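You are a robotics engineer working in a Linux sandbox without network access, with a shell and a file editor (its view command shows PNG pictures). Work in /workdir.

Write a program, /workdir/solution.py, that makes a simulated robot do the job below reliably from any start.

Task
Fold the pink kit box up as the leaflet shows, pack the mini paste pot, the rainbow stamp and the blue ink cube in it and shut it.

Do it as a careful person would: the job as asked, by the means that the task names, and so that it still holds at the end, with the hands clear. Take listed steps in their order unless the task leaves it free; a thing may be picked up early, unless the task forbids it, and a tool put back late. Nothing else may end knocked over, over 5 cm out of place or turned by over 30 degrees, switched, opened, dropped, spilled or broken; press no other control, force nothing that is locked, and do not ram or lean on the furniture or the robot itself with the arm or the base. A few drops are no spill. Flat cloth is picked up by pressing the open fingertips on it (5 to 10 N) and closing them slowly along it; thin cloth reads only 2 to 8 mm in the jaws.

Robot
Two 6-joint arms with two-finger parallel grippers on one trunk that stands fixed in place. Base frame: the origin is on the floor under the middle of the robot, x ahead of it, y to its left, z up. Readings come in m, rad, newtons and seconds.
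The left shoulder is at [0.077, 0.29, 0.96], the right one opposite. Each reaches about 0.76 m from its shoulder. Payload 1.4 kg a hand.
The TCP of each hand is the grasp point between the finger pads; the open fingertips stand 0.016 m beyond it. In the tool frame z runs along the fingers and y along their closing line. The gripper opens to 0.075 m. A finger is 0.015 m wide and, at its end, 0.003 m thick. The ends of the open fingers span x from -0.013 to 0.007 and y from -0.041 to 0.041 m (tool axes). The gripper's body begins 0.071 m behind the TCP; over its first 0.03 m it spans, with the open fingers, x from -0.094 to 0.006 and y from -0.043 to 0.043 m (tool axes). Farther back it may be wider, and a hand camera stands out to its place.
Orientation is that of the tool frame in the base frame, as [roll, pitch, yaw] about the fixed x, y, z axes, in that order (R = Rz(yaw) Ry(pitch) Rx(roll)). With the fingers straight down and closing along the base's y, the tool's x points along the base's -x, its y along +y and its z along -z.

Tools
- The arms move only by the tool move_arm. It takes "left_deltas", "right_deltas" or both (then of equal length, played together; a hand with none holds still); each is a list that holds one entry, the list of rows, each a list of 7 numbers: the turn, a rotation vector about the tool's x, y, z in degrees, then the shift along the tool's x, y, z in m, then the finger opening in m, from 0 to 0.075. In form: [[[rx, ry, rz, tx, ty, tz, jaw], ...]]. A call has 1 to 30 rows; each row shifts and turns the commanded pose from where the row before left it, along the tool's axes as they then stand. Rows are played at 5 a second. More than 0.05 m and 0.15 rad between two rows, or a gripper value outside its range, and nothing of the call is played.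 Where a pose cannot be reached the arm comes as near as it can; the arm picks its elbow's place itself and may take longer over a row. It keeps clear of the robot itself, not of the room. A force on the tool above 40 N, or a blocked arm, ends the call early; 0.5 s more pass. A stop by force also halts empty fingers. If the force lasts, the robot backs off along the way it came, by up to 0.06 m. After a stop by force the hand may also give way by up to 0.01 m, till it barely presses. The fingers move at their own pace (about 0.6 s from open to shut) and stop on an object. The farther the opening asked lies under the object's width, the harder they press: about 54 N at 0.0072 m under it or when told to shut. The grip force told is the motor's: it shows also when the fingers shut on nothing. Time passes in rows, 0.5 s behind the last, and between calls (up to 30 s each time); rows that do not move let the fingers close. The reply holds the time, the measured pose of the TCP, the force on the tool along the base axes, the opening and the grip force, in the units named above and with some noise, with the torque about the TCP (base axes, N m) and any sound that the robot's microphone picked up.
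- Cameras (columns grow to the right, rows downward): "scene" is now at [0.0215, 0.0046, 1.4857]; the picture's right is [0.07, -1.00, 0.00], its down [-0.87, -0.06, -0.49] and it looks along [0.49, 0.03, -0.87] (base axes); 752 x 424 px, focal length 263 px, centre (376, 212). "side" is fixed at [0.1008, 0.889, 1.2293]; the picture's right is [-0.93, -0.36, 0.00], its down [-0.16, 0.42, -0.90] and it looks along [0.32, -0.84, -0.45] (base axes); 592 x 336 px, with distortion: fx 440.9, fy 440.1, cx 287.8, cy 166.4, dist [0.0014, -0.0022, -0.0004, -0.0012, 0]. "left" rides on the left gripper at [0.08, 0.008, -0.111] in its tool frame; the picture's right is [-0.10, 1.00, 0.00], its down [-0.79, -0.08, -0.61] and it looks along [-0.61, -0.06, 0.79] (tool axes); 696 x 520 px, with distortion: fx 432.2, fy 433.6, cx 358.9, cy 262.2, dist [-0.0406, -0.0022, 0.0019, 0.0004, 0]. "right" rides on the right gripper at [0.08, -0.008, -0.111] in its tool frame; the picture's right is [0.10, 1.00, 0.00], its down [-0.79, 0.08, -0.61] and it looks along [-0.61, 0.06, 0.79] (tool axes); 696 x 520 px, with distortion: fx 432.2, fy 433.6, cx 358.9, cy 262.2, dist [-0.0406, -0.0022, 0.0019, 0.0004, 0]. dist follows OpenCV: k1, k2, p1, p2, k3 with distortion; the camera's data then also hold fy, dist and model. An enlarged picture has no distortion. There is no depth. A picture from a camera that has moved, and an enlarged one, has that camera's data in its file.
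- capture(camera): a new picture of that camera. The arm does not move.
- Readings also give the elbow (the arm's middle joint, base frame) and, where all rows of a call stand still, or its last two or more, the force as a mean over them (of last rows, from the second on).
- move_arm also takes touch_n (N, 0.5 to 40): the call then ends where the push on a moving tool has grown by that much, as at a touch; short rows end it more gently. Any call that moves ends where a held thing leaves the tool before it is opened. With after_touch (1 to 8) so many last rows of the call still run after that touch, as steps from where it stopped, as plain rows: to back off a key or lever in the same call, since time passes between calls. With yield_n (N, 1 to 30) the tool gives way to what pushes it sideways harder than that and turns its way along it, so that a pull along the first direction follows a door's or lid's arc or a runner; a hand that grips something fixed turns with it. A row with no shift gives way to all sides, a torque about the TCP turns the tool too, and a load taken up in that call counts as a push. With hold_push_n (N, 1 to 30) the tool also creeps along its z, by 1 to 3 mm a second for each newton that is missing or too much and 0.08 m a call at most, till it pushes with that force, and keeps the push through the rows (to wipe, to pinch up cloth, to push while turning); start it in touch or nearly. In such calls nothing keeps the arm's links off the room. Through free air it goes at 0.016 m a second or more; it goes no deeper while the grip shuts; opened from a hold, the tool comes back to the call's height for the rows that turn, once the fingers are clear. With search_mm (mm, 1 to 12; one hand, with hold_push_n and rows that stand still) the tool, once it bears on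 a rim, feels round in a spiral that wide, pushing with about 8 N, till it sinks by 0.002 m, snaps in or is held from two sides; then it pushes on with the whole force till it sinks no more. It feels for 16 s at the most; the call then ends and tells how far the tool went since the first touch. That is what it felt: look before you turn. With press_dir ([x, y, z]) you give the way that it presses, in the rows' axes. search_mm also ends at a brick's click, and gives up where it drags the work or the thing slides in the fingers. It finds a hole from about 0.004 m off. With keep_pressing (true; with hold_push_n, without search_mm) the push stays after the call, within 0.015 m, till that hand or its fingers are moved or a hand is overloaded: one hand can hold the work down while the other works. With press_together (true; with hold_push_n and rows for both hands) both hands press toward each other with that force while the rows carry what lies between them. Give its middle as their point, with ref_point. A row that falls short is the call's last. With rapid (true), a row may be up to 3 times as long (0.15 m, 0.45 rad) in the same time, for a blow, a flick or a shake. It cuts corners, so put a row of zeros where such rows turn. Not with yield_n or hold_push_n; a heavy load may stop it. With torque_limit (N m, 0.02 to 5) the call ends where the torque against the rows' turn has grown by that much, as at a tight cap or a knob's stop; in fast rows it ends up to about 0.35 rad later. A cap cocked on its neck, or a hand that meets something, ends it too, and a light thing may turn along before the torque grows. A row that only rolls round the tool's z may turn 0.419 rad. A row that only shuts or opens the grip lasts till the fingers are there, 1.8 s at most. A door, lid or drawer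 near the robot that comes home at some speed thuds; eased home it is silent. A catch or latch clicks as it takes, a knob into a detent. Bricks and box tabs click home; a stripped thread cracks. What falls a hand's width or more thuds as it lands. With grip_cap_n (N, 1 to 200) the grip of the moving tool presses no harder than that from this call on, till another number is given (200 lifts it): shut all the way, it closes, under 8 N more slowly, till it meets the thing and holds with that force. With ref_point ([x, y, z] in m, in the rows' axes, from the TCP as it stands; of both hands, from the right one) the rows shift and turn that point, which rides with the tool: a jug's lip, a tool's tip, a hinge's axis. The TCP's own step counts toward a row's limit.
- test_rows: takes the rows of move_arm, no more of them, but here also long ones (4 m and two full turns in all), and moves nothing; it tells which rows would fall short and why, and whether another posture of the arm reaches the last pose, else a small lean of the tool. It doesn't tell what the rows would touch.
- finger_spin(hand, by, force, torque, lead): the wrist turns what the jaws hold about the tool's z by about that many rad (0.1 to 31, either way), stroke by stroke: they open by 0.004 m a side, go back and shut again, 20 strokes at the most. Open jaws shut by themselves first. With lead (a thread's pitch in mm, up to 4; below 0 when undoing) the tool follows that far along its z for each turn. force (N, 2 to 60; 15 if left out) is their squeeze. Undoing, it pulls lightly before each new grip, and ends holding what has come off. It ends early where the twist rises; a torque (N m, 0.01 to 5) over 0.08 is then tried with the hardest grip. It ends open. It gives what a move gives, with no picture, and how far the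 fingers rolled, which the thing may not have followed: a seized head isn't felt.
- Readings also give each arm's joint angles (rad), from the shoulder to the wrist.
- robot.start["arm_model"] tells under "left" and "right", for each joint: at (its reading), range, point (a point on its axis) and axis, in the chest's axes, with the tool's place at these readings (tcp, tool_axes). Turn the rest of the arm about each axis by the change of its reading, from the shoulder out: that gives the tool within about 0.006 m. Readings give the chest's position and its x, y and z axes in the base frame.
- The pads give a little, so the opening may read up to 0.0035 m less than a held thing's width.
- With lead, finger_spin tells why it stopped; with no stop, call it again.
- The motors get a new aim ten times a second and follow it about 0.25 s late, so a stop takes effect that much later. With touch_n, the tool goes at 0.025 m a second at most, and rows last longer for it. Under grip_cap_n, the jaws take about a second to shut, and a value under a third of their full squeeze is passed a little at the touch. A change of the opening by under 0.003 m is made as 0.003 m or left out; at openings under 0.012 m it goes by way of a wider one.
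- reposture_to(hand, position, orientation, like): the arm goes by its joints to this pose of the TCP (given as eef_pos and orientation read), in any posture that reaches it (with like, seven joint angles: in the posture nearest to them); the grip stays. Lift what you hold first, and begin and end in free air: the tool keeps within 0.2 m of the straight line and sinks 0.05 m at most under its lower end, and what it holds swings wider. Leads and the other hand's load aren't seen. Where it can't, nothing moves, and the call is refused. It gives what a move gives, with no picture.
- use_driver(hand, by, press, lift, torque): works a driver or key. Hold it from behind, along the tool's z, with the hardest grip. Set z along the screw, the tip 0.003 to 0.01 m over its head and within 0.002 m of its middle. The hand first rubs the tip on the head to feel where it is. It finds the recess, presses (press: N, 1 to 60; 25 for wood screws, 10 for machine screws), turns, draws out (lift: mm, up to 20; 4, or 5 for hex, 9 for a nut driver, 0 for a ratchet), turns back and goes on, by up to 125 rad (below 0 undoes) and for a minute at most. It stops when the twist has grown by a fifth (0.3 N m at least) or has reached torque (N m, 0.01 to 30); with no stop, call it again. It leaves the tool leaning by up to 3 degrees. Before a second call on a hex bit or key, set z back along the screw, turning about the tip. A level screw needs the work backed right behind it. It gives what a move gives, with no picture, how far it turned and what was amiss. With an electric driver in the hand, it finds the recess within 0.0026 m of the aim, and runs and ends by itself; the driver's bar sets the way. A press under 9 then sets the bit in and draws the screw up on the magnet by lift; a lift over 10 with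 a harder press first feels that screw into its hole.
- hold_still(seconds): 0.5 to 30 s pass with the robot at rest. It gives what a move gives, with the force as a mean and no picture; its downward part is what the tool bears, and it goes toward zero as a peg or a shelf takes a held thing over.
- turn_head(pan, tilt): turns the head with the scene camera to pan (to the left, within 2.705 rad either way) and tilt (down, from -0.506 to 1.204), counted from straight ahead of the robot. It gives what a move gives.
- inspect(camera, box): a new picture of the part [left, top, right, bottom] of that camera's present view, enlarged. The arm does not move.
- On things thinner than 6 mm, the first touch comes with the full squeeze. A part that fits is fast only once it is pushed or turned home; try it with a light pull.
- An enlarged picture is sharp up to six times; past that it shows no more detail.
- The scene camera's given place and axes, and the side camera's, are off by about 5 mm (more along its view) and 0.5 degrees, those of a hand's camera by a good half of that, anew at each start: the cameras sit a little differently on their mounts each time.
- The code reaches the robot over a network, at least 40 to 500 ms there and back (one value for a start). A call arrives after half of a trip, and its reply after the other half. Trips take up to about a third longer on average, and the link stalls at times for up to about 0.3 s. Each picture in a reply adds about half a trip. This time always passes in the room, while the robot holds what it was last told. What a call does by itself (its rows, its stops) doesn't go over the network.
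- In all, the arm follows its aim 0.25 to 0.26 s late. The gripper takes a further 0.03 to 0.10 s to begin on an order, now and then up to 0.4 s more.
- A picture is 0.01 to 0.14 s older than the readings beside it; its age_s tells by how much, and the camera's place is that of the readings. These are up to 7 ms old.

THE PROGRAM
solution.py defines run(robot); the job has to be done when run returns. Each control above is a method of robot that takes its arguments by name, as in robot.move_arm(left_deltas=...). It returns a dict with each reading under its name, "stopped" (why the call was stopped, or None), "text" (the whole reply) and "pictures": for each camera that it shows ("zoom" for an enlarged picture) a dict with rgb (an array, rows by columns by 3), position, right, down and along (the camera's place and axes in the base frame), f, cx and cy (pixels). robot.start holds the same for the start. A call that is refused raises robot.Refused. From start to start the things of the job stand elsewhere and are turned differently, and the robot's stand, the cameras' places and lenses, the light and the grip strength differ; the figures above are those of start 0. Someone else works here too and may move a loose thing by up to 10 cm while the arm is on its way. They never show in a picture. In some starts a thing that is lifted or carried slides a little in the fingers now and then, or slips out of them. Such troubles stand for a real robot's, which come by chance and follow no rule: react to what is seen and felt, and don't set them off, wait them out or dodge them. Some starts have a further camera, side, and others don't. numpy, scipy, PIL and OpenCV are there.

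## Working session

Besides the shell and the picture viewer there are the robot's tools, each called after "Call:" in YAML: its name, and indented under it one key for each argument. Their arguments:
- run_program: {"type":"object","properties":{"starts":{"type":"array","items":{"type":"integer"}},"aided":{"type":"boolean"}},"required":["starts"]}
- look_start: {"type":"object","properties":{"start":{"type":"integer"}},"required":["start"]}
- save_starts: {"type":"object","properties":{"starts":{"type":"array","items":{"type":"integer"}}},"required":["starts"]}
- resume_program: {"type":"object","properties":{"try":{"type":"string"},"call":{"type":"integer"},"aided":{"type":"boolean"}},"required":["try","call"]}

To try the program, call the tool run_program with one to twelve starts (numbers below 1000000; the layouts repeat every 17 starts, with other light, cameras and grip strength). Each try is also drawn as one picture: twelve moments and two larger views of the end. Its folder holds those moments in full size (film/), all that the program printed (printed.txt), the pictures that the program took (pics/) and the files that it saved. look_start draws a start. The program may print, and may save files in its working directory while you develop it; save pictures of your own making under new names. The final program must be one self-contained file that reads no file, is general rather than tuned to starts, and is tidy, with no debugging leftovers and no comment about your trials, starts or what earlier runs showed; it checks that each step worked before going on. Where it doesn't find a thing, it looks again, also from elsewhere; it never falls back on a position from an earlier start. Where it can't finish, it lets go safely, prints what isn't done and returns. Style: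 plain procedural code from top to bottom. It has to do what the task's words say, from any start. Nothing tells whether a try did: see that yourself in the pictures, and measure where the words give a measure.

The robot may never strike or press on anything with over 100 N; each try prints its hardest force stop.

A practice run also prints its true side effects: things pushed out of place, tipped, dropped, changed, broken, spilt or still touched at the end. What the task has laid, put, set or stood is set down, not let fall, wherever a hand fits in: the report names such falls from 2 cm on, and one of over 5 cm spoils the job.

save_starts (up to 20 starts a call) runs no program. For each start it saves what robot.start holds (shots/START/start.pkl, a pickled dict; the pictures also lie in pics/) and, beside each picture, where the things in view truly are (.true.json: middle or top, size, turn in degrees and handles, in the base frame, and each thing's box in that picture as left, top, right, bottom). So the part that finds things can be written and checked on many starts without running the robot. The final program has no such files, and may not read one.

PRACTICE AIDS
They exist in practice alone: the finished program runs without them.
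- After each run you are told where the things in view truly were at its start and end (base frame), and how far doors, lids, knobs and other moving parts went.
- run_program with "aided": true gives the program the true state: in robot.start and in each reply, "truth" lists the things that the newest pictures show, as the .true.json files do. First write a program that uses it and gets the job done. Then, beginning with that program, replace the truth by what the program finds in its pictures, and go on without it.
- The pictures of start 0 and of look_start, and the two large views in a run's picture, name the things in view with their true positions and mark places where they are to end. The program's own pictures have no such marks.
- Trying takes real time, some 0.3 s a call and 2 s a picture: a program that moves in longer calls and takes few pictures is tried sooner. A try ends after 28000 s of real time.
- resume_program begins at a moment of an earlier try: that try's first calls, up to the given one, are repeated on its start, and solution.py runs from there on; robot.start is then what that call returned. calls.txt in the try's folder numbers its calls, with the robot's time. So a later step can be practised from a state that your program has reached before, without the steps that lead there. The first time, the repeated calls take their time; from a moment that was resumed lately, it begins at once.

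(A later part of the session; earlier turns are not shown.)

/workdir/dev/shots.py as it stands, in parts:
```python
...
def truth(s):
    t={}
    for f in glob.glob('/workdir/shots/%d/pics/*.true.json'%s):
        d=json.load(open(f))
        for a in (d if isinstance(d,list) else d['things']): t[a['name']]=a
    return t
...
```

```bash
cd /workdir && cat dev/job1.py dev/cal0.py dev/dbg.py dev/vis0.py dev/shots.py dev/cam.py dev/plot.py
```

```text
# ---- the sides --------------------------------------------------------------------------
def overhang(y):
    return -BOARD[0] - tf(inv(S['board']) @ S['B'], np.stack([0 * y - 0.1332, y, 0 * y], -1))[..., 0]
def slide_blank(way):
    """Draw the blank toward the robot by its far edge."""
    B = S['B']; y, lean, out = grid(np.arange(-0.08, 0.095, 0.015), np.arange(0, 50, 6), [0.005, 0.008, 0.012]); jaw = 0.05
    R = B[:3, :3] @ turns(Y, -lean) @ DOWN; at = [0.004, 0, 0.016]; P = lambda x, z, dy=0: tf(B, np.c_[x + 0 * y, y + dy, z + 0 * y])
    G = np.stack([poses(R, P(0.1332 + out, 0.035), at), poses(R, P(0.1332 + out, 0), at), poses(R, P(0.1352 - way, 0), at)], 1)
    rim = np.minimum(on_board(P(0.1332 + out, 0, -jaw / 2)), on_board(P(0.1332 + out, 0, jaw / 2)))
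    cost = lean / 30 + 15 * np.abs(y - 0.04) + 150 * (0.012 - out) + np.where(rim < 0.002, np.inf, 0)
    plans = {h: best(h, G, jaw, cost, cloud(PANELS), rival=[]) for h in H}; h = min(H, key=lambda h: plans[h][1])
    if plans[h][1] == np.inf: raise Trouble('no hand reaches the far edge of the blank')
    i = plans[h][0]; G = G[i]; note('slide', h, way, y[i], lean[i], out[i]); rest(other(h)); travel(h, G[0], jaw)
    line(**{h: moved(G[1], 0.005 * Z)}); settle(h); line(**{h: [G[1]] * 3}, push={h: -4 * Z}); push = B[:3, :3] @ [-3, 0, -4]; goal = G[2]
    for _ in range(3):
        line(**{h: goal}, step=0.004, push={h: push}); short = (tf(here(h), at) - tf(G[2], at)) @ B[:3, 0]
        if short < 0.004: break
        goal = moved(goal, -min(short, 0.012) * B[:3, 0])
    line(**{h: [moved(here(h), 0.004 * Z)] * 2}); line(**{h: moved(aim(h), 0.04 * Z)}, step=0.02)
    S['B'] = moved(B, -way * B[:3, 0])
LIFT_JAW = 0.04
def lift_plans():
    """Motions in which the inner face of the outer finger raises the near side by its overhanging edge."""
    B = S['B']; y, lean, slant, flip = grid(np.arange(-0.06, 0.061, 0.02), [11, 16, 21], np.arange(-36, 37, 12), [0, 180])
    R = B[:3, :3] @ turns(Y, -lean) @ turns(X, slant) @ turns(Z, 90 + flip) @ DOWN
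    at = np.c_[0 * y + 0.001, -np.sign(R[:, :, 1] @ B[:3, 0]) * LIFT_JAW / 2, 0 * y + 0.0095]
    t = np.radians((90 - lean)[:, None] * np.linspace(0, 1, 13)); x = -0.081 - 0.0525 * np.c_[np.full((len(y), 2), 1.15), np.cos(t)]
    z = np.c_[0 * y + 0.04, 0 * y, 0.0525 * np.sin(t)] + 0.0005
    G = poses(R[:, None], tf(B, np.stack([x, y[:, None] + 0 * x, z], -1)), at[:, None])
    cost = (21 - lean) / 15 + np.abs(slant) / 30 + 10 * np.abs(y) + np.where(overhang(y) < 0.009, np.inf, 60 * np.maximum(0, 0.015 - overhang(y)))
    return G, cost, lean, y
def lift_near_side(G, lean):
    B = S['B']; h = 'right'
    travel(h, G[0], LIFT_JAW); pin('left', swept(h, G[[1, 8, 14]], LIFT_JAW))
    line(right=moved(G[1], 0.008 * Z)); settle(h); line(right=G[1], step=0.003)
    t = np.radians(np.linspace(0, 90 - lean, 13)); squeeze = np.minimum(7.5, 4.5 * np.tan(np.maximum(0, np.radians(68 - lean) - t))); bend = np.minimum(2.8, 10 * t)
    F = np.c_[squeeze * np.cos(t) + bend * np.sin(t), 0 * t, bend * np.cos(t) - squeeze * np.sin(t)] @ B[:3, :3].T
    line(right=G[2], step=0.002, push={h: F[0] / 3}); line(right=[G[2]] * 3, push={h: F[0]})
    line(right=list(G[3:]), step=0.02, push={h: F[1:]}); rep(h, 'up')
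    S['ang']['left side'] = 90 - lean; deep = backed(G[-1], -0.02)
    line(right=deep, step=0.004, push={h: F[-1] / 2 + 2 * deep[:3, 2]}); rep(h, 'deep')
    line(right=moved(deep, np.sign(G[0, :3, 1] @ B[:3, 0]) * G[0, :3, 1] * (0.001 - LIFT_JAW / 2)), step=0.0041, jaws={h: [0.032, 0.024, 0.016, 0, 0]}, push={h: F[-1] / 2})
    grip(right=0); took(h, 'left side'); rep(h, 'shut'); unpin('left'); rest('left')
def took(h, name):
    """Note how a hand, as it truly stands, holds a panel."""
    a = S['arm'][h]; a['aim'] = a['q']; a['push'] = np.zeros(3)
    S['held'][h] = (name, inv(panel_path(name, [state()])[0]) @ aim(h))
def wall_grips(name):
    G, along, depth, slant = pinches(name, np.arange(-0.045, 0.046, 0.015), [0.036], np.arange(-30, 31, 10))
    return G, np.abs(slant) / 40 + 8 * np.abs(G[:, 1, 3] - 0.02)
def capture_plans(name, B):
    """Motions in which open jaws come over the raised edge of a flat side and bend it up as they shut."""
    grips, along, _, slant = pinches(name, np.arange(-0.06, 0.061, 0.02), [0.041], np.arange(-30, 31, 15)); out = []
    edge = np.r_[np.array(PANELS[name][2]) * 0.1332, CARD / 2]
    for end in range(40, 69, 4):
        jaw = np.linspace(0.027 * np.tan(np.radians(end)), 0, 7); E = (B @ fold(name, end - np.degrees(np.arctan(jaw / 0.027))) @ np.r_[edge, 1])[:, :3]
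        F = B @ fold(name, end); G = moved((F @ grips)[:, None], E - E[-1] + F[:3, 2] * jaw[:, None] / 2)
        out.append((np.concatenate([backed(G[:, :1], 0.05), G], 1), np.abs(slant) / 30 + 8 * np.abs(grips[:, 1, 3] - 0.02) + (max(0, end - 48) / 10) ** 2, np.full(len(G), end)))
    return [np.concatenate(v) for v in zip(*out)]
def capture(h, name):
    G, cost, end = capture_plans(name, S['B']); i = choose('take the ' + name, h, G[:, [0, 1, 7]], 0.05, cost, cloud([name, 'floor']))
    G = G[i]; jaw = np.linspace(0.027 * np.tan(np.radians(end[i])), 0, 7); note('capture', end[i])
    travel(h, G[0], min(0.075, jaw[0] + 0.012)); line(**{h: backed(G[1], 0.012)}); settle(h, tol=0.0015); line(**{h: G[1]}, step=0.004); rep(h, 'over')
    line(**{h: list(G[1:])}, step=1, jaws={h: np.where(jaw < 0.012, 0, jaw)}); grip(**{h: 0})
    S['ang'][name] = end[i]; took(h, name); rep(h, 'captured')
def tipped(B, s, deg, lift=0, pivot=0.081):
    """The box's pose with its side s raised by turning it about the other crease."""
    return moved(B @ poses(rot(Y, -s * deg), np.array([-s * pivot, 0, 0]), [-s * pivot, 0, 0]), lift * Z)
def seesaw_plans():
    """Motions in which shut fingers press the overhanging edge down, so that the blank tips up; and the blank's pose then."""
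    B = S['B']; ends = overhang(np.array([-0.08, 0.08])); deg = np.degrees(np.arcsin(0.008 / max(ends.max(), 0.012))) - 2
    up = S['board'] @ tipped(np.eye(4), 1, deg, 0, BOARD[0]) @ inv(S['board']) @ B
    R, lean = stances(25); y, k = grid(np.arange(-0.07, 0.071, 0.02), range(len(R))); k = k.astype(int); P = np.c_[0 * y - 0.1285, y, 0 * y + CARD]
    G = poses(R[k, None], np.stack([tf(B, P) + 0.04 * Z, tf(B, P), tf(up, P)], 1) + 0.0035 * Z, BALL)
    return G, lean[k] / 20 + 200 * (ends.max() - overhang(y)) + 5 * np.abs(y), up
def first_side():
    """Slide the blank over the board's edge, then get hold of one side: the near one by its edge, or else the far one by tipping it up."""
    def plans():
        G, cost, lean, _ = lift_plans(); i, lift = best('right', G[:, [0, 1, 8, 14]], LIFT_JAW, cost, cloud(PANELS), rival=[])
        return lift, G[i], lean[i]
    def after(way):
        B = S['B']; S['B'] = moved(B, -way * S['board'][:3, 0]); score = plans()[0]; S['B'] = B
        return score
    for _ in range(6):
        score, G, lean = plans(); way = 0.016 - overhang(np.array(-0.04))
        if score < 3: lift_near_side(G, lean); return 'right'
        if way < 0.004 or after(way) > 2.6:
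            way = 0.018 - overhang(np.array([-0.08, 0.08])).max()
            if way < 0.003: break
        slide_blank(way); rest('left'); rest('right'); look()
    else: raise Trouble("the blank does not slide over the board's edge")
    G, cost, up = seesaw_plans(); B = S['B']; skip = ['left side', 'left front ear', 'left back ear']
    G = G[choose('tip the blank up', 'right', G, 0, cost, [cloud(skip), cloud(skip), cloud(skip, up)])]
    travel('right', G[0], 0); line(right=moved(G[1], 0.006 * Z)); settle('right'); line(right=[G[1], G[2]], step=0.002, push={'right': -3 * Z}); line(right=[G[2]] * 3, push={'right': -6 * Z})
    S['B'] = up; rep('right', 'tipped'); look(); capture('left', 'right side')
    line(right=[aim('right')] * 2); leave('right'); rest('right')
    return 'left'
def placement():
    """Where the box is best folded: square to the robot, on the board, and clear of what stands about."""
    x, y, yaw = grid(np.arange(0.35, 0.46, 0.01), np.arange(-0.04, 0.2, 0.01), np.arange(-6, 37, 3))
    B = poses(turns(Z, yaw), np.c_[x, y, 0 * x + S['board'][2, 3]]); at = lambda P: np.array(P) @ np.swapaxes(B[:, :3, :3], 1, 2) + B[:, None, :3, 3]
    rim = on_board(at([[0.081, 0.02, 0], [-0.081, 0.02, 0], [0, -0.0845, 0], [0, 0.0845, 0]])).min(1)
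    u, v, _ = tf(inv(S['board']), at([[0.1222, 0.276, 0], [0.0615, 0.3422, 0], [0.1332, -0.14, 0], [0.1332, 0.14, 0], [-0.0615, 0.3422, 0]])).T
    cost = ((x - 0.4) / 0.025) ** 2 + ((y - 0.08) / 0.06) ** 2 + (yaw / 15) ** 2 + np.where((rim < 0.012) | (u.max(0) > 0.19) | (v.max(0) > 0.42), np.inf, 0)
    note('place', *[v[cost.argmin()] for v in (x, y, yaw)])
    return B[cost.argmin()]
def set_side(h, name, deg):
    """Fold a side past the upright so that it springs back to the wanted angle."""
    key = name.replace(' ', '_'); states = [state(**{key: deg + S['spring']}), state(**{key: deg})]
    hold(h, name, states, *wall_grips(name)); follow(states[:1], {h: -4 * Z}); rep(h, 'over'); note('lean', lean_of(h, name)); follow(states[1:], {h: -2 * Z}); rep(h, 'back'); note('lean', lean_of(h, name))
def lean_of(h, name):
    n = (inv(frames(S['B'], S['ang'])[PANELS[name][0]]) @ here(h) @ inv(S['held'][h][1]))[:3, 2]; out = np.r_[PANELS[name][2], 0]
    y = (inv(frames(S['B'], S['ang'])[PANELS[name][0]]) @ here(h))[:3, 1]; n = y * np.sign(y @ n)
    return np.degrees(np.arctan2(-n @ out, n[2]))
def fold_sides():
    h = first_side(); g = other(h); s = 1 if h == 'right' else -1; mine, free = ('left side', 'right side')[::s]; P = placement()
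    key = mine.replace(' ', '_'); deg = max(S['ang'][mine], 75)
    states = [state(moved(S['B'], 0.008 * Z), **{key: deg}), state(moved(P, 0.008 * Z), **{key: deg}), state(P, **{key: deg})]
    hold(h, mine, states, *wall_grips(mine)); follow(states); rep(h, 'placed'); set_side(h, mine, 87); let_go(h); look(); rep(h, 'free')
    save_('one')
    second_side(h, g, s, mine, free, P)
def second_side(h, g, s, mine, free, P):
    found = (np.inf,)
    for dx in (0, 0.02, 0.04, -0.02):
        for deg, lift in ((0, 0.04), (10, 0.025), (20, 0.01), (28, 0.002), (36, 0.002), (28, 0.025)):
            up = tipped(moved(P, dx * X), s, deg, lift); seen = tipped(up, s, -3)
            G, cost, _ = capture_plans(free, seen); i, score = best(g, G[:, [0, 1, 7]], 0.05, cost + np.where(G[:, 1, 2, 3] < P[2, 3] + 0.026, np.inf, 0), cloud([free, 'floor'], seen), rival=[], tries=20)
            if score + 25 * lift + 10 * abs(dx) >= found[0]: continue
            j, more = hold_plan(h, mine, [state(up)], *wall_grips(mine), rival=swept(g, G[i, [0, 1, 7]], 0.05))
            total = score + more + 25 * lift + 10 * abs(dx)
            if total < found[0]: found = (total, up, j, dx, deg, lift)
    if found[0] == np.inf: raise Trouble('the hands find no way to take the second side')
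    _, up, j, dx, deg, lift = found; note('second', found[0], dx, deg, lift); grips, cost = wall_grips(mine)
    hold(h, mine, [state(up)], grips[j:j + 1], cost[j:j + 1]); follow([state(moved(S['B'], 0.004 * Z)), state(up)]); S['B'] = tipped(up, s, -3); S['ang'][mine] -= 3
    rep(h, 'raised'); look(); took(h, mine); capture(g, free)
    flat = moved(P, dx * X); follow([state(flat, **{free.replace(' ', '_'): S['ang'][free] + deg - 3, mine.replace(' ', '_'): 87})]); rep(g, 'down')
    let_go(h); rest(h); set_side(g, free, 87); let_go(g); look(); rep(g, 'free')
def hand_ok(G, B):
    pts = tf(G, [[0, .04, .016], [0, -.04, .016], [.1, 0, -.12], [-.1, .06, -.06], [-.1, -.06, -.06], [-0.044, 0, -0.2], [-0.12, 0, -0.2]])
    return pts[:, 2].min() > 0.80 and tf(inv(B), pts)[:, 0].max() < 0.2 and not ((pts[:, 0] < 0.17) & (pts[:, 2] < 0.97)).any()
def calibrate(B):
    park = {'left': T(DOWN, [0.2, 0.5, 0.98]), 'right': T(DOWN, [0.22, -0.36, 0.98])}
    swing(**park); obs = []; rng = np.random.default_rng(0)
    for h in H:
        a = S['arm'][h]; C = []
        while len(C) < 60:
            R = rot([*rng.normal(size=2), 0], rng.uniform(0, 50)) @ rot(Z, rng.uniform(-130, 130)) @ DOWN
            d = R @ [-0.45, 0, 0.89]
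            if d[2] > -0.75: continue
            G = T(R, tf(B, [rng.uniform(-.04, .04), rng.uniform(-.08, .06), 0]) - d * rng.uniform(0.24, 0.32) - R @ [0.08, 0, -0.111])
            if not hand_ok(G, B): continue
            q, m = solve(h, G)
            if m > 0.08: C.append(q)
        pick = [min(C, key=lambda q: np.linalg.norm(q - np.mean(C, 0)))]
        while len(pick) < 8: pick.append(max(C, key=lambda q: min(np.linalg.norm((q - p) * [2, 2, 2, 1.5, 1.5, 1]) for p in pick)))
        pick = pick[:1] + sorted(pick[1:], key=lambda q: q[5])
        for q in pick:
            swing(**{h: q}); p = snap(h)
            m = fingermask(dict(p), pose(S['r'], h), 0.075)
            CB, e, ok, d = fitblank(p, inv(eye(p)) @ B, m)
            if (abs(e) < 0.7).sum() > 80 and (abs(e) < 0.7).mean() > 0.75:
                obs.append((h, p['q'][h], CB, np.linalg.cholesky(np.linalg.inv(d['cov'] * 0.3 ** 2 + np.diag([0.0015] * 3 + [0.0004 / 0.3] * 3) ** 2)).T)); e = fitcal(obs, B, h)
        swing(**{h: park[h]})
        print('cal', len(obs), np.abs(e).mean().round(2), np.degrees(a['x'][[0,1,2,3,4,5,12,13]]).round(1), (a['x'][15:] * 1e3).round(1))
    return B
def fkb(m, Q):
    R = np.broadcast_to(np.eye(3), (len(Q), 3, 3)); p = np.zeros((len(Q), 3))
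    for i in range(6):
        a = m['ax'][i]; K = np.array([[0, -a[2], a[1]], [a[2], 0, -a[0]], [-a[1], a[0], 0]]); t = (Q[:, i] - m['at'][i])[:, None, None]
        Ri = np.eye(3) + np.sin(t) * K + (1 - np.cos(t)) * (K @ K); p = p + np.einsum('nij,nj->ni', R, m['pt'][i] - Ri @ m['pt'][i]); R = R @ Ri
    M = np.zeros((len(Q), 4, 4)); M[:, :3, :3] = R; M[:, :3, 3] = p; M[:, 3, 3] = 1
    return M @ m['M']
def fitcal(obs, B, h):
    a = S['arm'][h]; m = a['nom']; obs = [o for o in obs if o[0] == h]
    Q = np.array([o[1] for o in obs]); BC = np.array([inv(o[2]) for o in obs]); W = np.array([o[3] for o in obs])
    pr = np.array([.012] * 3 + [.025] * 3 + [.009] * 3 + [.002] * 3 + [.007, .012, 1e-4, .007, .007, .007])
    def base(x): return T(Rv(x[12:15]), m['pt'][0] - Rv(x[12:15]) @ m['pt'][0] + x[15:18])
    def f(z):
        x = z * pr; E = np.linalg.inv(base(x) @ fkb(m, Q + x[:6]) @ nominal_mount(h) @ T(Rv(x[6:9]), x[9:12])) @ B @ BC
        return np.einsum('nij,nj->ni', W, np.c_[(E[:, 2, 1] - E[:, 1, 2]) / 2, (E[:, 0, 2] - E[:, 2, 0]) / 2, (E[:, 1, 0] - E[:, 0, 1]) / 2, E[:, :3, 3] / 0.3]).ravel()
    z = least_squares(lambda z: np.r_[f(z), z], np.zeros(18), loss='soft_l1', f_scale=2, max_nfev=30).x; x = z * pr; G = base(x)
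    a.update(at=m['at'] - x[:6], pt=tf(G, m['pt']), ax=m['ax'] @ G[:3, :3].T, M=G @ m['M'], mount=T(Rv(x[6:9]), x[9:12]), x=x, base=G)
    return f(z)
def angles(cam='scene'):
    p = snap(cam); t = p['truth']; b = [a for a in t if a['name'] == 'pink kit box']
    sh = lambda n: ''.join(w[0] if w not in ('lid','flap') else w for w in n.split()[3:])
    return ' '.join('%s=%.0f' % (sh(a['name']), a['now']) for a in sorted(t, key=lambda a: a['name']) if 'now' in a and abs(a['now']) > 0.5) + (' | box %s %s t%s' % (b[0]['centre'], b[0]['yaw'], b[0]['tilt']) if b else '')
def zoom(cam, P, half):
    p = S['robot'].start['pictures'][cam]; Xc = tf(inv(campose(p)), P); u, v = pix(p, Xc)
    hh = half / Xc[2] * p['f']; h, w = p['rgb'].shape[:2]; hw = hh * w / h; S['calls'] = S.get('calls', 0) + 1
    return S['robot'].inspect(camera=cam, box=[int(max(0, u - hw)), int(max(0, v - hh)), int(min(w, u + hw)), int(min(h, v + hh))])
def save(name, **kw):
    pickle.dump(({k: v for k, v in S.items() if k != 'robot'}, S['robot'].start if 'start' not in S else S['start'], kw), open('/workdir/state/%s.pkl' % name, 'wb')); print('saved', name, 'at call', S['calls'])
def load(robot, name):
    s, st, kw = pickle.load(open('/workdir/state/%s.pkl' % name, 'rb')); S.update(s); S['robot'] = robot; S['start'] = st
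    robot.start['pictures'] = st['pictures']
    return kw
def note(*a):
    if S.get('verbose', 1): print(*[round(float(x), 3) if isinstance(x, (float, np.floating)) else x for x in a])
def from_truth(t):
    t = {a['name'].replace('pink kit box ', ''): a for a in t}
    for n in PANELS:
        if n in t and 'now' in t[n]: S['ang'][n] = t[n]['now']
    if 'pink kit box' in t:
        b = t['pink kit box']; B0 = T(rot(Z, b['yaw']), [*b['centre'][:2], b['centre'][2] - 0.001]); flat = b['tilt'] == 0 and b['centre'][2] < 0.7395
        if flat: B0[2, 3] = 0.738
        ns = [n for n in PANELS if n in t and 'pivot' in t[n]]; mk = lambda x: B0 @ T(Rv(x[:3] * [1 - flat, 1 - flat, 1]), x[3:] * [1, 1, 1 - flat])
        def res(x):
            F = frames(mk(x), S['ang']); out = list(tf(mk(x), [0, 0, CARD / 2]) - b['centre'])
            for n in ns:
                d = tf(inv(F[PANELS[n][0]]), t[n]['pivot']) - np.r_[PANELS[n][1], CARD / 2]; c = np.cross(np.r_[PANELS[n][2], 0], Z)
                out += list(d - c * (d @ c) * ('ear' in n or 'wing' in n))
            return np.r_[out, x * 1e-3]
        S['B'] = mk(least_squares(res, np.zeros(6)).x)
    if 'black project board' in t:
        b = t['black project board']; S['board'] = T(rot(Z, b['yaw'] + 90), [*b['centre'][:2], 0.738])
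    for n in ('mini paste pot', 'rainbow stamp', 'blue ink cube'):
        if n in t: S['things'][n] = dict(top=np.array([*t[n]['centre'][:2], t[n]['foot_top_z'][1]]), yaw=t[n]['yaw'])
def look():
    if not S.get('fake'): from_truth(snap('scene')['truth'])
def rep(h, tag='', at=TIP):
    if not S.get('fake'): print(tag, (tf(inv(S['B']) @ here(h), at) * 1e3).round(0), (miss(h) * 1e3).round(0), force(h).round(0), S['r'][h + '_finger_gap'], angles())
def begin(s):
    import sys; sys.path.insert(0, '/workdir/dev'); import shots
    S.update(ang={n: 0.0 for n in PANELS}, things={}, held={}, spring=20, s=s); from_truth(shots.truth(s).values())
class Fake:
    def __init__(self, s):
        import shots; self.start = shots.start(s)
def fake(s):
    global send, settle
    def send(cmds, **kw):
        for h, c in cmds.items():
            a = S['arm'][h]; a['cmd'], a['jaw'] = c[-1]; a['q'] = a['aim']; S['r'][h + '_finger_gap'] = a['jaw']
        S['rows'] = S.get('rows', 0) + len(c)
    def settle(*a, **k): pass
    S.clear(); setup(Fake(s)); begin(s); S['fake'] = 1
def save_(tag):
    if not S.get('fake'): save('a%d%s' % (S['s'], tag))
from core import *
from scipy.ndimage import map_coordinates
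HALF=[(0,-.1918),(.0274,-.1918),(.029,-.1938),(.0615,-.1938),(.063,-.1918),(.076,-.1918),(.079,-.1366),(.082,-.1366),None,
 (.0832,-.1418),(.1215,-.1418),(.1318,-.1218),(.1318,-.0826),None,(.1332,-.0826),(.1332,.0826),None,(.1318,.0826),(.1318,.119),(.1215,.139),(.0832,.139),None,
 (.087,.1432),(.0955,.149),(.1045,.161),(.1135,.175),(.1222,.190),(.1222,.2758),(.0775,.2932),None,(.073,.299),(.0615,.3422),(0,.3422),None,
 (.0268,-.0782),(.0634,-.0782),None,(.0634,-.0817),(.0268,-.0817)]
def outline(step=0.004):
    P=[];D=[];I=[]
    for s in (1,-1):
        for k,(a,b) in enumerate(zip(HALF[:-1],HALF[1:])):
            if a is None or b is None: continue
            a=np.array([s*a[0],a[1],0]); b=np.array([s*b[0],b[1],0]); L=np.linalg.norm(b-a)
            if L<0.006: continue
            for t in np.arange(0.002,L-0.0015,step):
                P.append(a+(b-a)*t/L); d=(b-a)/L; D.append(s*np.array([d[1],-d[0],0])); I.append(k)
    P=np.array(P);D=np.array(D);I=np.array(I)
    D[I>=len(HALF)-6]*=1
    return P,D,I
def campose(p):
    R=np.array([p['right'],p['down'],p['along']]).T
    return T(Ro.from_matrix(R).as_matrix(),p['position'])
def pix(p,Xc):
    z=np.maximum(Xc[...,2],1e-3); x=Xc[...,0]/z; y=Xc[...,1]/z
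    if 'dist' in p:
        k1,k2,p1,p2,k3=p['dist']; r2=np.minimum(x*x+y*y,3); g=1+k1*r2+k2*r2**2+k3*r2**3
        x,y=x*g+2*p1*x*y+p2*(r2+2*x*x), y*g+p1*(r2+2*y*y)+2*p2*x*y
    return np.stack([x*p['f']+p['cx'],y*p.get('fy',p['f'])+p['cy']],-1)
def fingermask(p,tool,jaw,grow=0.004):
    C=inv(campose(p))@tool; m=np.zeros(p['rgb'].shape[:2],np.uint8)
    for s in (1,-1):
        for part in ([(.006,.002,.016),(-.005,.002,.016),(.006,.006,-.013),(-.032,.006,-.013)],[(.006,.006,-.013),(-.032,.006,-.013),(.006,.023,-.057),(-.07,.023,-.057)],[(.006,.024,-.05),(-.095,.024,-.05),(.006,.024,-.075),(-.095,.024,-.075)]):
            pts=np.array([(x,s*(jaw/2+y*k),z) for x,y,z in part for k in (0,1)])
            cv2.fillConvexPoly(m,cv2.convexHull(pix(p,tf(C,pts)).astype(np.int32)),1)
    pts=np.array([(x,y,z) for x in(.006,-.095) for y in(-.05,.05) for z in(-.068,-.08)]); cv2.fillConvexPoly(m,cv2.convexHull(pix(p,tf(C,pts)).astype(np.int32)),1)
    k=int(grow/0.13*p['f'])*2+1
    return cv2.dilate(m,np.ones((k,k)))>0
def fitblank(p,CB,mask,dbg=False,ranges=(40,25,12,6,3,3)):
    # CB: box in camera frame
    im=p['rgb'].astype(np.float32); lin=im[...,0]
    P,N,I=outline(); hh,ww=lin.shape
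    pink=cv2.GaussianBlur((im[...,0]-im[...,1]),(0,0),1.0)
    for rg in ranges:
        cam=inv(CB)[:3,3]; PP=P.copy(); PP[:,2]=np.where(((cam-P)*N).sum(1)>0,0.0,0.0015)
        uv=pix(p,tf(CB,PP)); n=pix(p,tf(CB,PP+N*1e-3))-uv; t=pix(p,tf(CB,PP+np.cross(N,Z)*1e-3))-uv; t/=np.linalg.norm(t,axis=1)[:,None]+1e-9
        n=n-t*(n*t).sum(1)[:,None]; n/=np.linalg.norm(n,axis=1)[:,None]+1e-9
        s=np.arange(-rg-2,rg+2.01,0.5); Q=uv[:,None]+n[:,None]*s[None,:,None]
        f=pink if rg>6 else lin
        v=map_coordinates(f,[Q[...,1],Q[...,0]],order=1,cval=np.nan); mm=map_coordinates(mask.astype(np.uint8),[Q[...,1],Q[...,0]],order=0,cval=1)>0
        v[mm]=np.nan; g=np.nan_to_num(v[:,:-4]-v[:,4:],nan=-1); k=g.argmax(1); gi=np.arange(len(k))
        ok=(g[gi,k]>(10 if rg>6 else 25))&(k>1)&(k<g.shape[1]-2)
        if rg>6: ok&=I<len(HALF)-6
        k=np.clip(k,2,g.shape[1]-3); w=np.maximum(g[gi[:,None],k[:,None]+np.arange(-2,3)],0)**2; off=s[k+2]+0.5*(w@np.arange(-2,3))/(w.sum(1)+1e-9)
        tgt=uv+n*off[:,None]
        def res(x): return ((pix(p,tf(T(Rv(x[:3]),x[3:6]*0.3)@CB,PP[ok]))-tgt[ok])*n[ok]).sum(1)
        o=least_squares(lambda x:np.r_[res(x),x*(50 if rg>12 else 1)],np.zeros(6),loss='cauchy',f_scale=max(.4,rg/8))
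        CB=T(Rv(o.x[:3]),o.x[3:6]*0.3)@CB; e=res(o.x)
    sc=np.abs(((pix(p,tf(CB,PP+N*1e-3))-pix(p,tf(CB,PP)))*n).sum(1))
    return CB,e,ok,dict(uv=pix(p,tf(CB,PP)),tgt=tgt,I=I,mm=-e/sc[ok],P=P,cov=np.linalg.inv(o.jac.T@o.jac))
import json,glob,pickle
def truth(s):
    t={}
    for f in glob.glob('/workdir/shots/%d/pics/*.true.json'%s):
        d=json.load(open(f))
        for a in (d if isinstance(d,list) else d['things']): t[a['name']]=a
    return t
def start(s): return pickle.load(open('/workdir/shots/%d/start.pkl'%s,'rb'))
import numpy as np, cv2, json
def load(png):
    j=json.load(open(png[:-4]+'.json')); j['rgb']=cv2.imread(png)[:,:,::-1].copy()
    for k in ('position','right','down','along'): j[k]=np.array(j[k])
    return j
def project(p,X):
    Xc=(np.asarray(X)-p['position'])@np.array([p['right'],p['down'],p['along']]).T
    x=Xc[...,0]/Xc[...,2]; y=Xc[...,1]/Xc[...,2]
    if 'dist' in p:
        k1,k2,p1,p2,k3=p['dist']; r2=np.minimum(x*x+y*y,3); g=1+k1*r2+k2*r2**2+k3*r2**3
        x,y=x*g+2*p1*x*y+p2*(r2+2*x*x), y*g+p1*(r2+2*y*y)+2*p2*x*y
    return np.stack([x*p['f']+p['cx'],y*p.get('fy',p['f'])+p['cy']],-1)
def montage(files,out,cols=2,scale=1.0,labels=None):
    ims=[cv2.imread(f) if isinstance(f,str) else f for f in files]
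    ims=[cv2.resize(i,None,fx=scale,fy=scale,interpolation=cv2.INTER_AREA) for i in ims]
    h=max(i.shape[0] for i in ims); w=max(i.shape[1] for i in ims)
    W=np.zeros((h*((len(ims)+cols-1)//cols),w*cols,3),np.uint8)
    for k,i in enumerate(ims):
        W[k//cols*h:k//cols*h+i.shape[0],k%cols*w:k%cols*w+i.shape[1]]=i
        t=labels[k] if labels else (files[k].split('/')[-1][:-4] if isinstance(files[k],str) else '')
        cv2.putText(W,t,(k%cols*w+3,k//cols*h+14),0,0.45,(0,0,255),1)
    cv2.imwrite(out,W)
import numpy as np, cv2
COL=[(200,0,0),(0,0,220),(0,150,0),(0,140,200),(150,0,150),(80,80,80)]
def plot(series,title='',w=500,h=260):
    im=np.full((h,w,3),255,np.uint8)
    xs=np.concatenate([np.asarray(s[0],float) for s in series]); ys=np.concatenate([np.asarray(s[1],float) for s in series])
    x0,x1,y0,y1=xs.min(),xs.max()+1e-9,ys.min(),ys.max()+1e-9
    f=lambda x,y:(int(45+(x-x0)/(x1-x0)*(w-55)),int(h-20-(y-y0)/(y1-y0)*(h-40)))
    st=10**np.floor(np.log10((y1-y0)/2)); st*=1 if (y1-y0)/st<9 else 2
    for y in np.arange(np.ceil(y0/st)*st,y1,st):
        cv2.line(im,f(x0,y),f(x1,y),(225,225,225)); cv2.putText(im,'%.3g'%round(y,6),(2,f(x0,y)[1]+4),0,.35,(0,0,0))
    for x in np.linspace(x0,x1,5): cv2.putText(im,'%.3g'%x,(f(x,y0)[0]-10,h-5),0,.35,(0,0,0))
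    for k,(x,y) in enumerate(series):
        P=np.array([f(a,b) for a,b in zip(x,y)]); cv2.polylines(im,[P],False,COL[k%6],1,cv2.LINE_AA)
        for p in P: cv2.circle(im,tuple(int(v) for v in p),1,COL[k%6],-1)
    cv2.putText(im,title,(50,13),0,.45,(0,0,0)); return im
```

View /workdir/start0/pics/000_side.png

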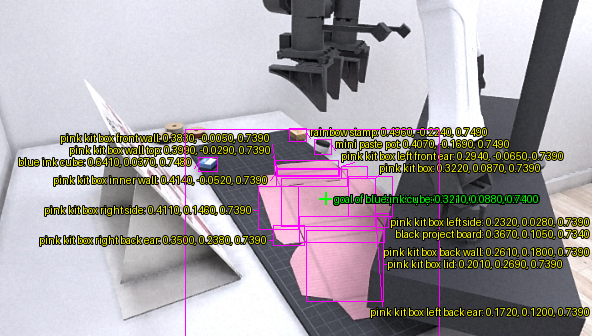

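```bash
cd /workdir && ls runs | tail -12; ls runs/033*; ls *.pkl *.png 2>/dev/null | head -30
```

```text
022_start15
023_start15
024_start15
025_start15
026_start15
027_start15
028_start5
029_start5
030_start5
031_start5
032_start5
033_start5
calls.txt
film
film.png
pics
printed.txt
solution.py
```

```bash
cd /workdir
python3 - <<'E'
import sys; sys.path.insert(0,'dev')
import shots, json
t=shots.truth(5)
for k,v in t.items():
    if k in ('pink kit box','pink kit box lid','pink kit box lid flap','pink kit box inner wall','blue ink cube','mini paste pot','rainbow stamp'): print(json.dumps(v))
print(list(t))
E
cat runs/033_start5/printed.txt | head -30
```

```text
{"name": "pink kit box", "centre": [0.432, 0.108, 0.739], "size": [0.162, 0.169, 0.002], "yaw": 0.0, "tilt": 0, "foot_top_z": [0.738, 0.74], "box": [227, 101, 434, 267]}
{"name": "mini paste pot", "centre": [0.266, -0.178, 0.749], "size": [0.04, 0.04, 0.028], "yaw": -130.0, "tilt": 18, "foot_top_z": [0.727, 0.771]}
{"name": "rainbow stamp", "centre": [0.534, -0.234, 0.749], "size": [0.045, 0.035, 0.022], "yaw": 17.0, "tilt": 0, "foot_top_z": [0.738, 0.76], "box": [14, 278, 74, 324]}
{"name": "blue ink cube", "centre": [0.327, -0.089, 0.748], "size": [0.035, 0.035, 0.02], "yaw": 0.0, "tilt": 0, "foot_top_z": [0.738, 0.758], "box": [45, 77, 117, 132]}
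{"name": "pink kit box inner wall", "centre": [0.432, -0.059, 0.739], "handles": [[0.433, -0.076, 0.739]], "moves": "turns", "axis": [-1.0, 0.0, 0.0], "pivot": [0.432, -0.033, 0.739], "now": -0.0, "shut_open": [90.0, 0.0], "box": [107, 125, 213, 269]}
{"name": "pink kit box lid", "centre": [0.431, 0.326, 0.739], "moves": "turns", "axis": [1.0, 0.0, 0.0], "pivot": [0.431, 0.245, 0.739], "now": 0.0, "shut_open": [90.0, 0.0], "box": [482, 84, 695, 249]}
['pink kit box', 'mini paste pot', 'pink kit box inside', 'rainbow stamp', 'blue ink cube', 'pink kit box left side', 'pink kit box left back ear', 'pink kit box left front ear', 'black project board', 'pink kit box back wall', 'pink kit box front wall', 'pink kit box inner wall', 'pink kit box left lid wing', 'pink kit box wall top', 'pink kit box right side', 'pink kit box lid']
hold the floor down left 1.57
125 0 ls=119 rs=1  -> ls=62 rs=1 
125 0 ls=125 rs=1  -> ls=67 rs=1 
125 0 ls=124 rs=1  -> ls=69 rs=1 
125 8 ls=125 rs=1  -> ls=74 rs=1 
125 30 ls=125 rs=1  -> ls=74 rs=1 
125 30 ls=125 rs=1  -> ls=74 rs=1 
160 10 lbe=-21 lfe=-21 ls=147 rs=1  -> lbe=-9 lfe=-9 ls=87 rs=1 
lbe=-9 lfe=-9 ls=87 rs=1 | box [0.405, 0.099, 0.739] 0.0 t0
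hold right left side 0.28
held [-83. -16.  21.] [0. 0. 0.] [-0. -0.  4.] 0.0012 lbe=-9 lfe=-9 ls=87 rs=1 | box [0.406, 0.099, 0.739] 0.0 t0
0.02 [-82. -16.  42.] [1. 0. 1.] [-0.  0.  0.] 0.0012 lbe=-9 lfe=-9 ls=81 rs=1 | box [0.406, 0.1, 0.752] 0.0 t6
0.04 [-83. -17.  61.] [-0. -1. -0.] [0. 0. 0.] 0.0012 lbe=-9 lfe=-9 ls=76 rs=1 | box [0.403, 0.098, 0.763] 0.0 t11
0.07 [-84. -17.  92.] [-2. -1.  1.] [ 0. -0. -0.] 0.0012 bw=-1 lbe=-9 lfe=-9 ls=67 rs=1 | box [0.4, 0.098, 0.783] 0.0 t20
```

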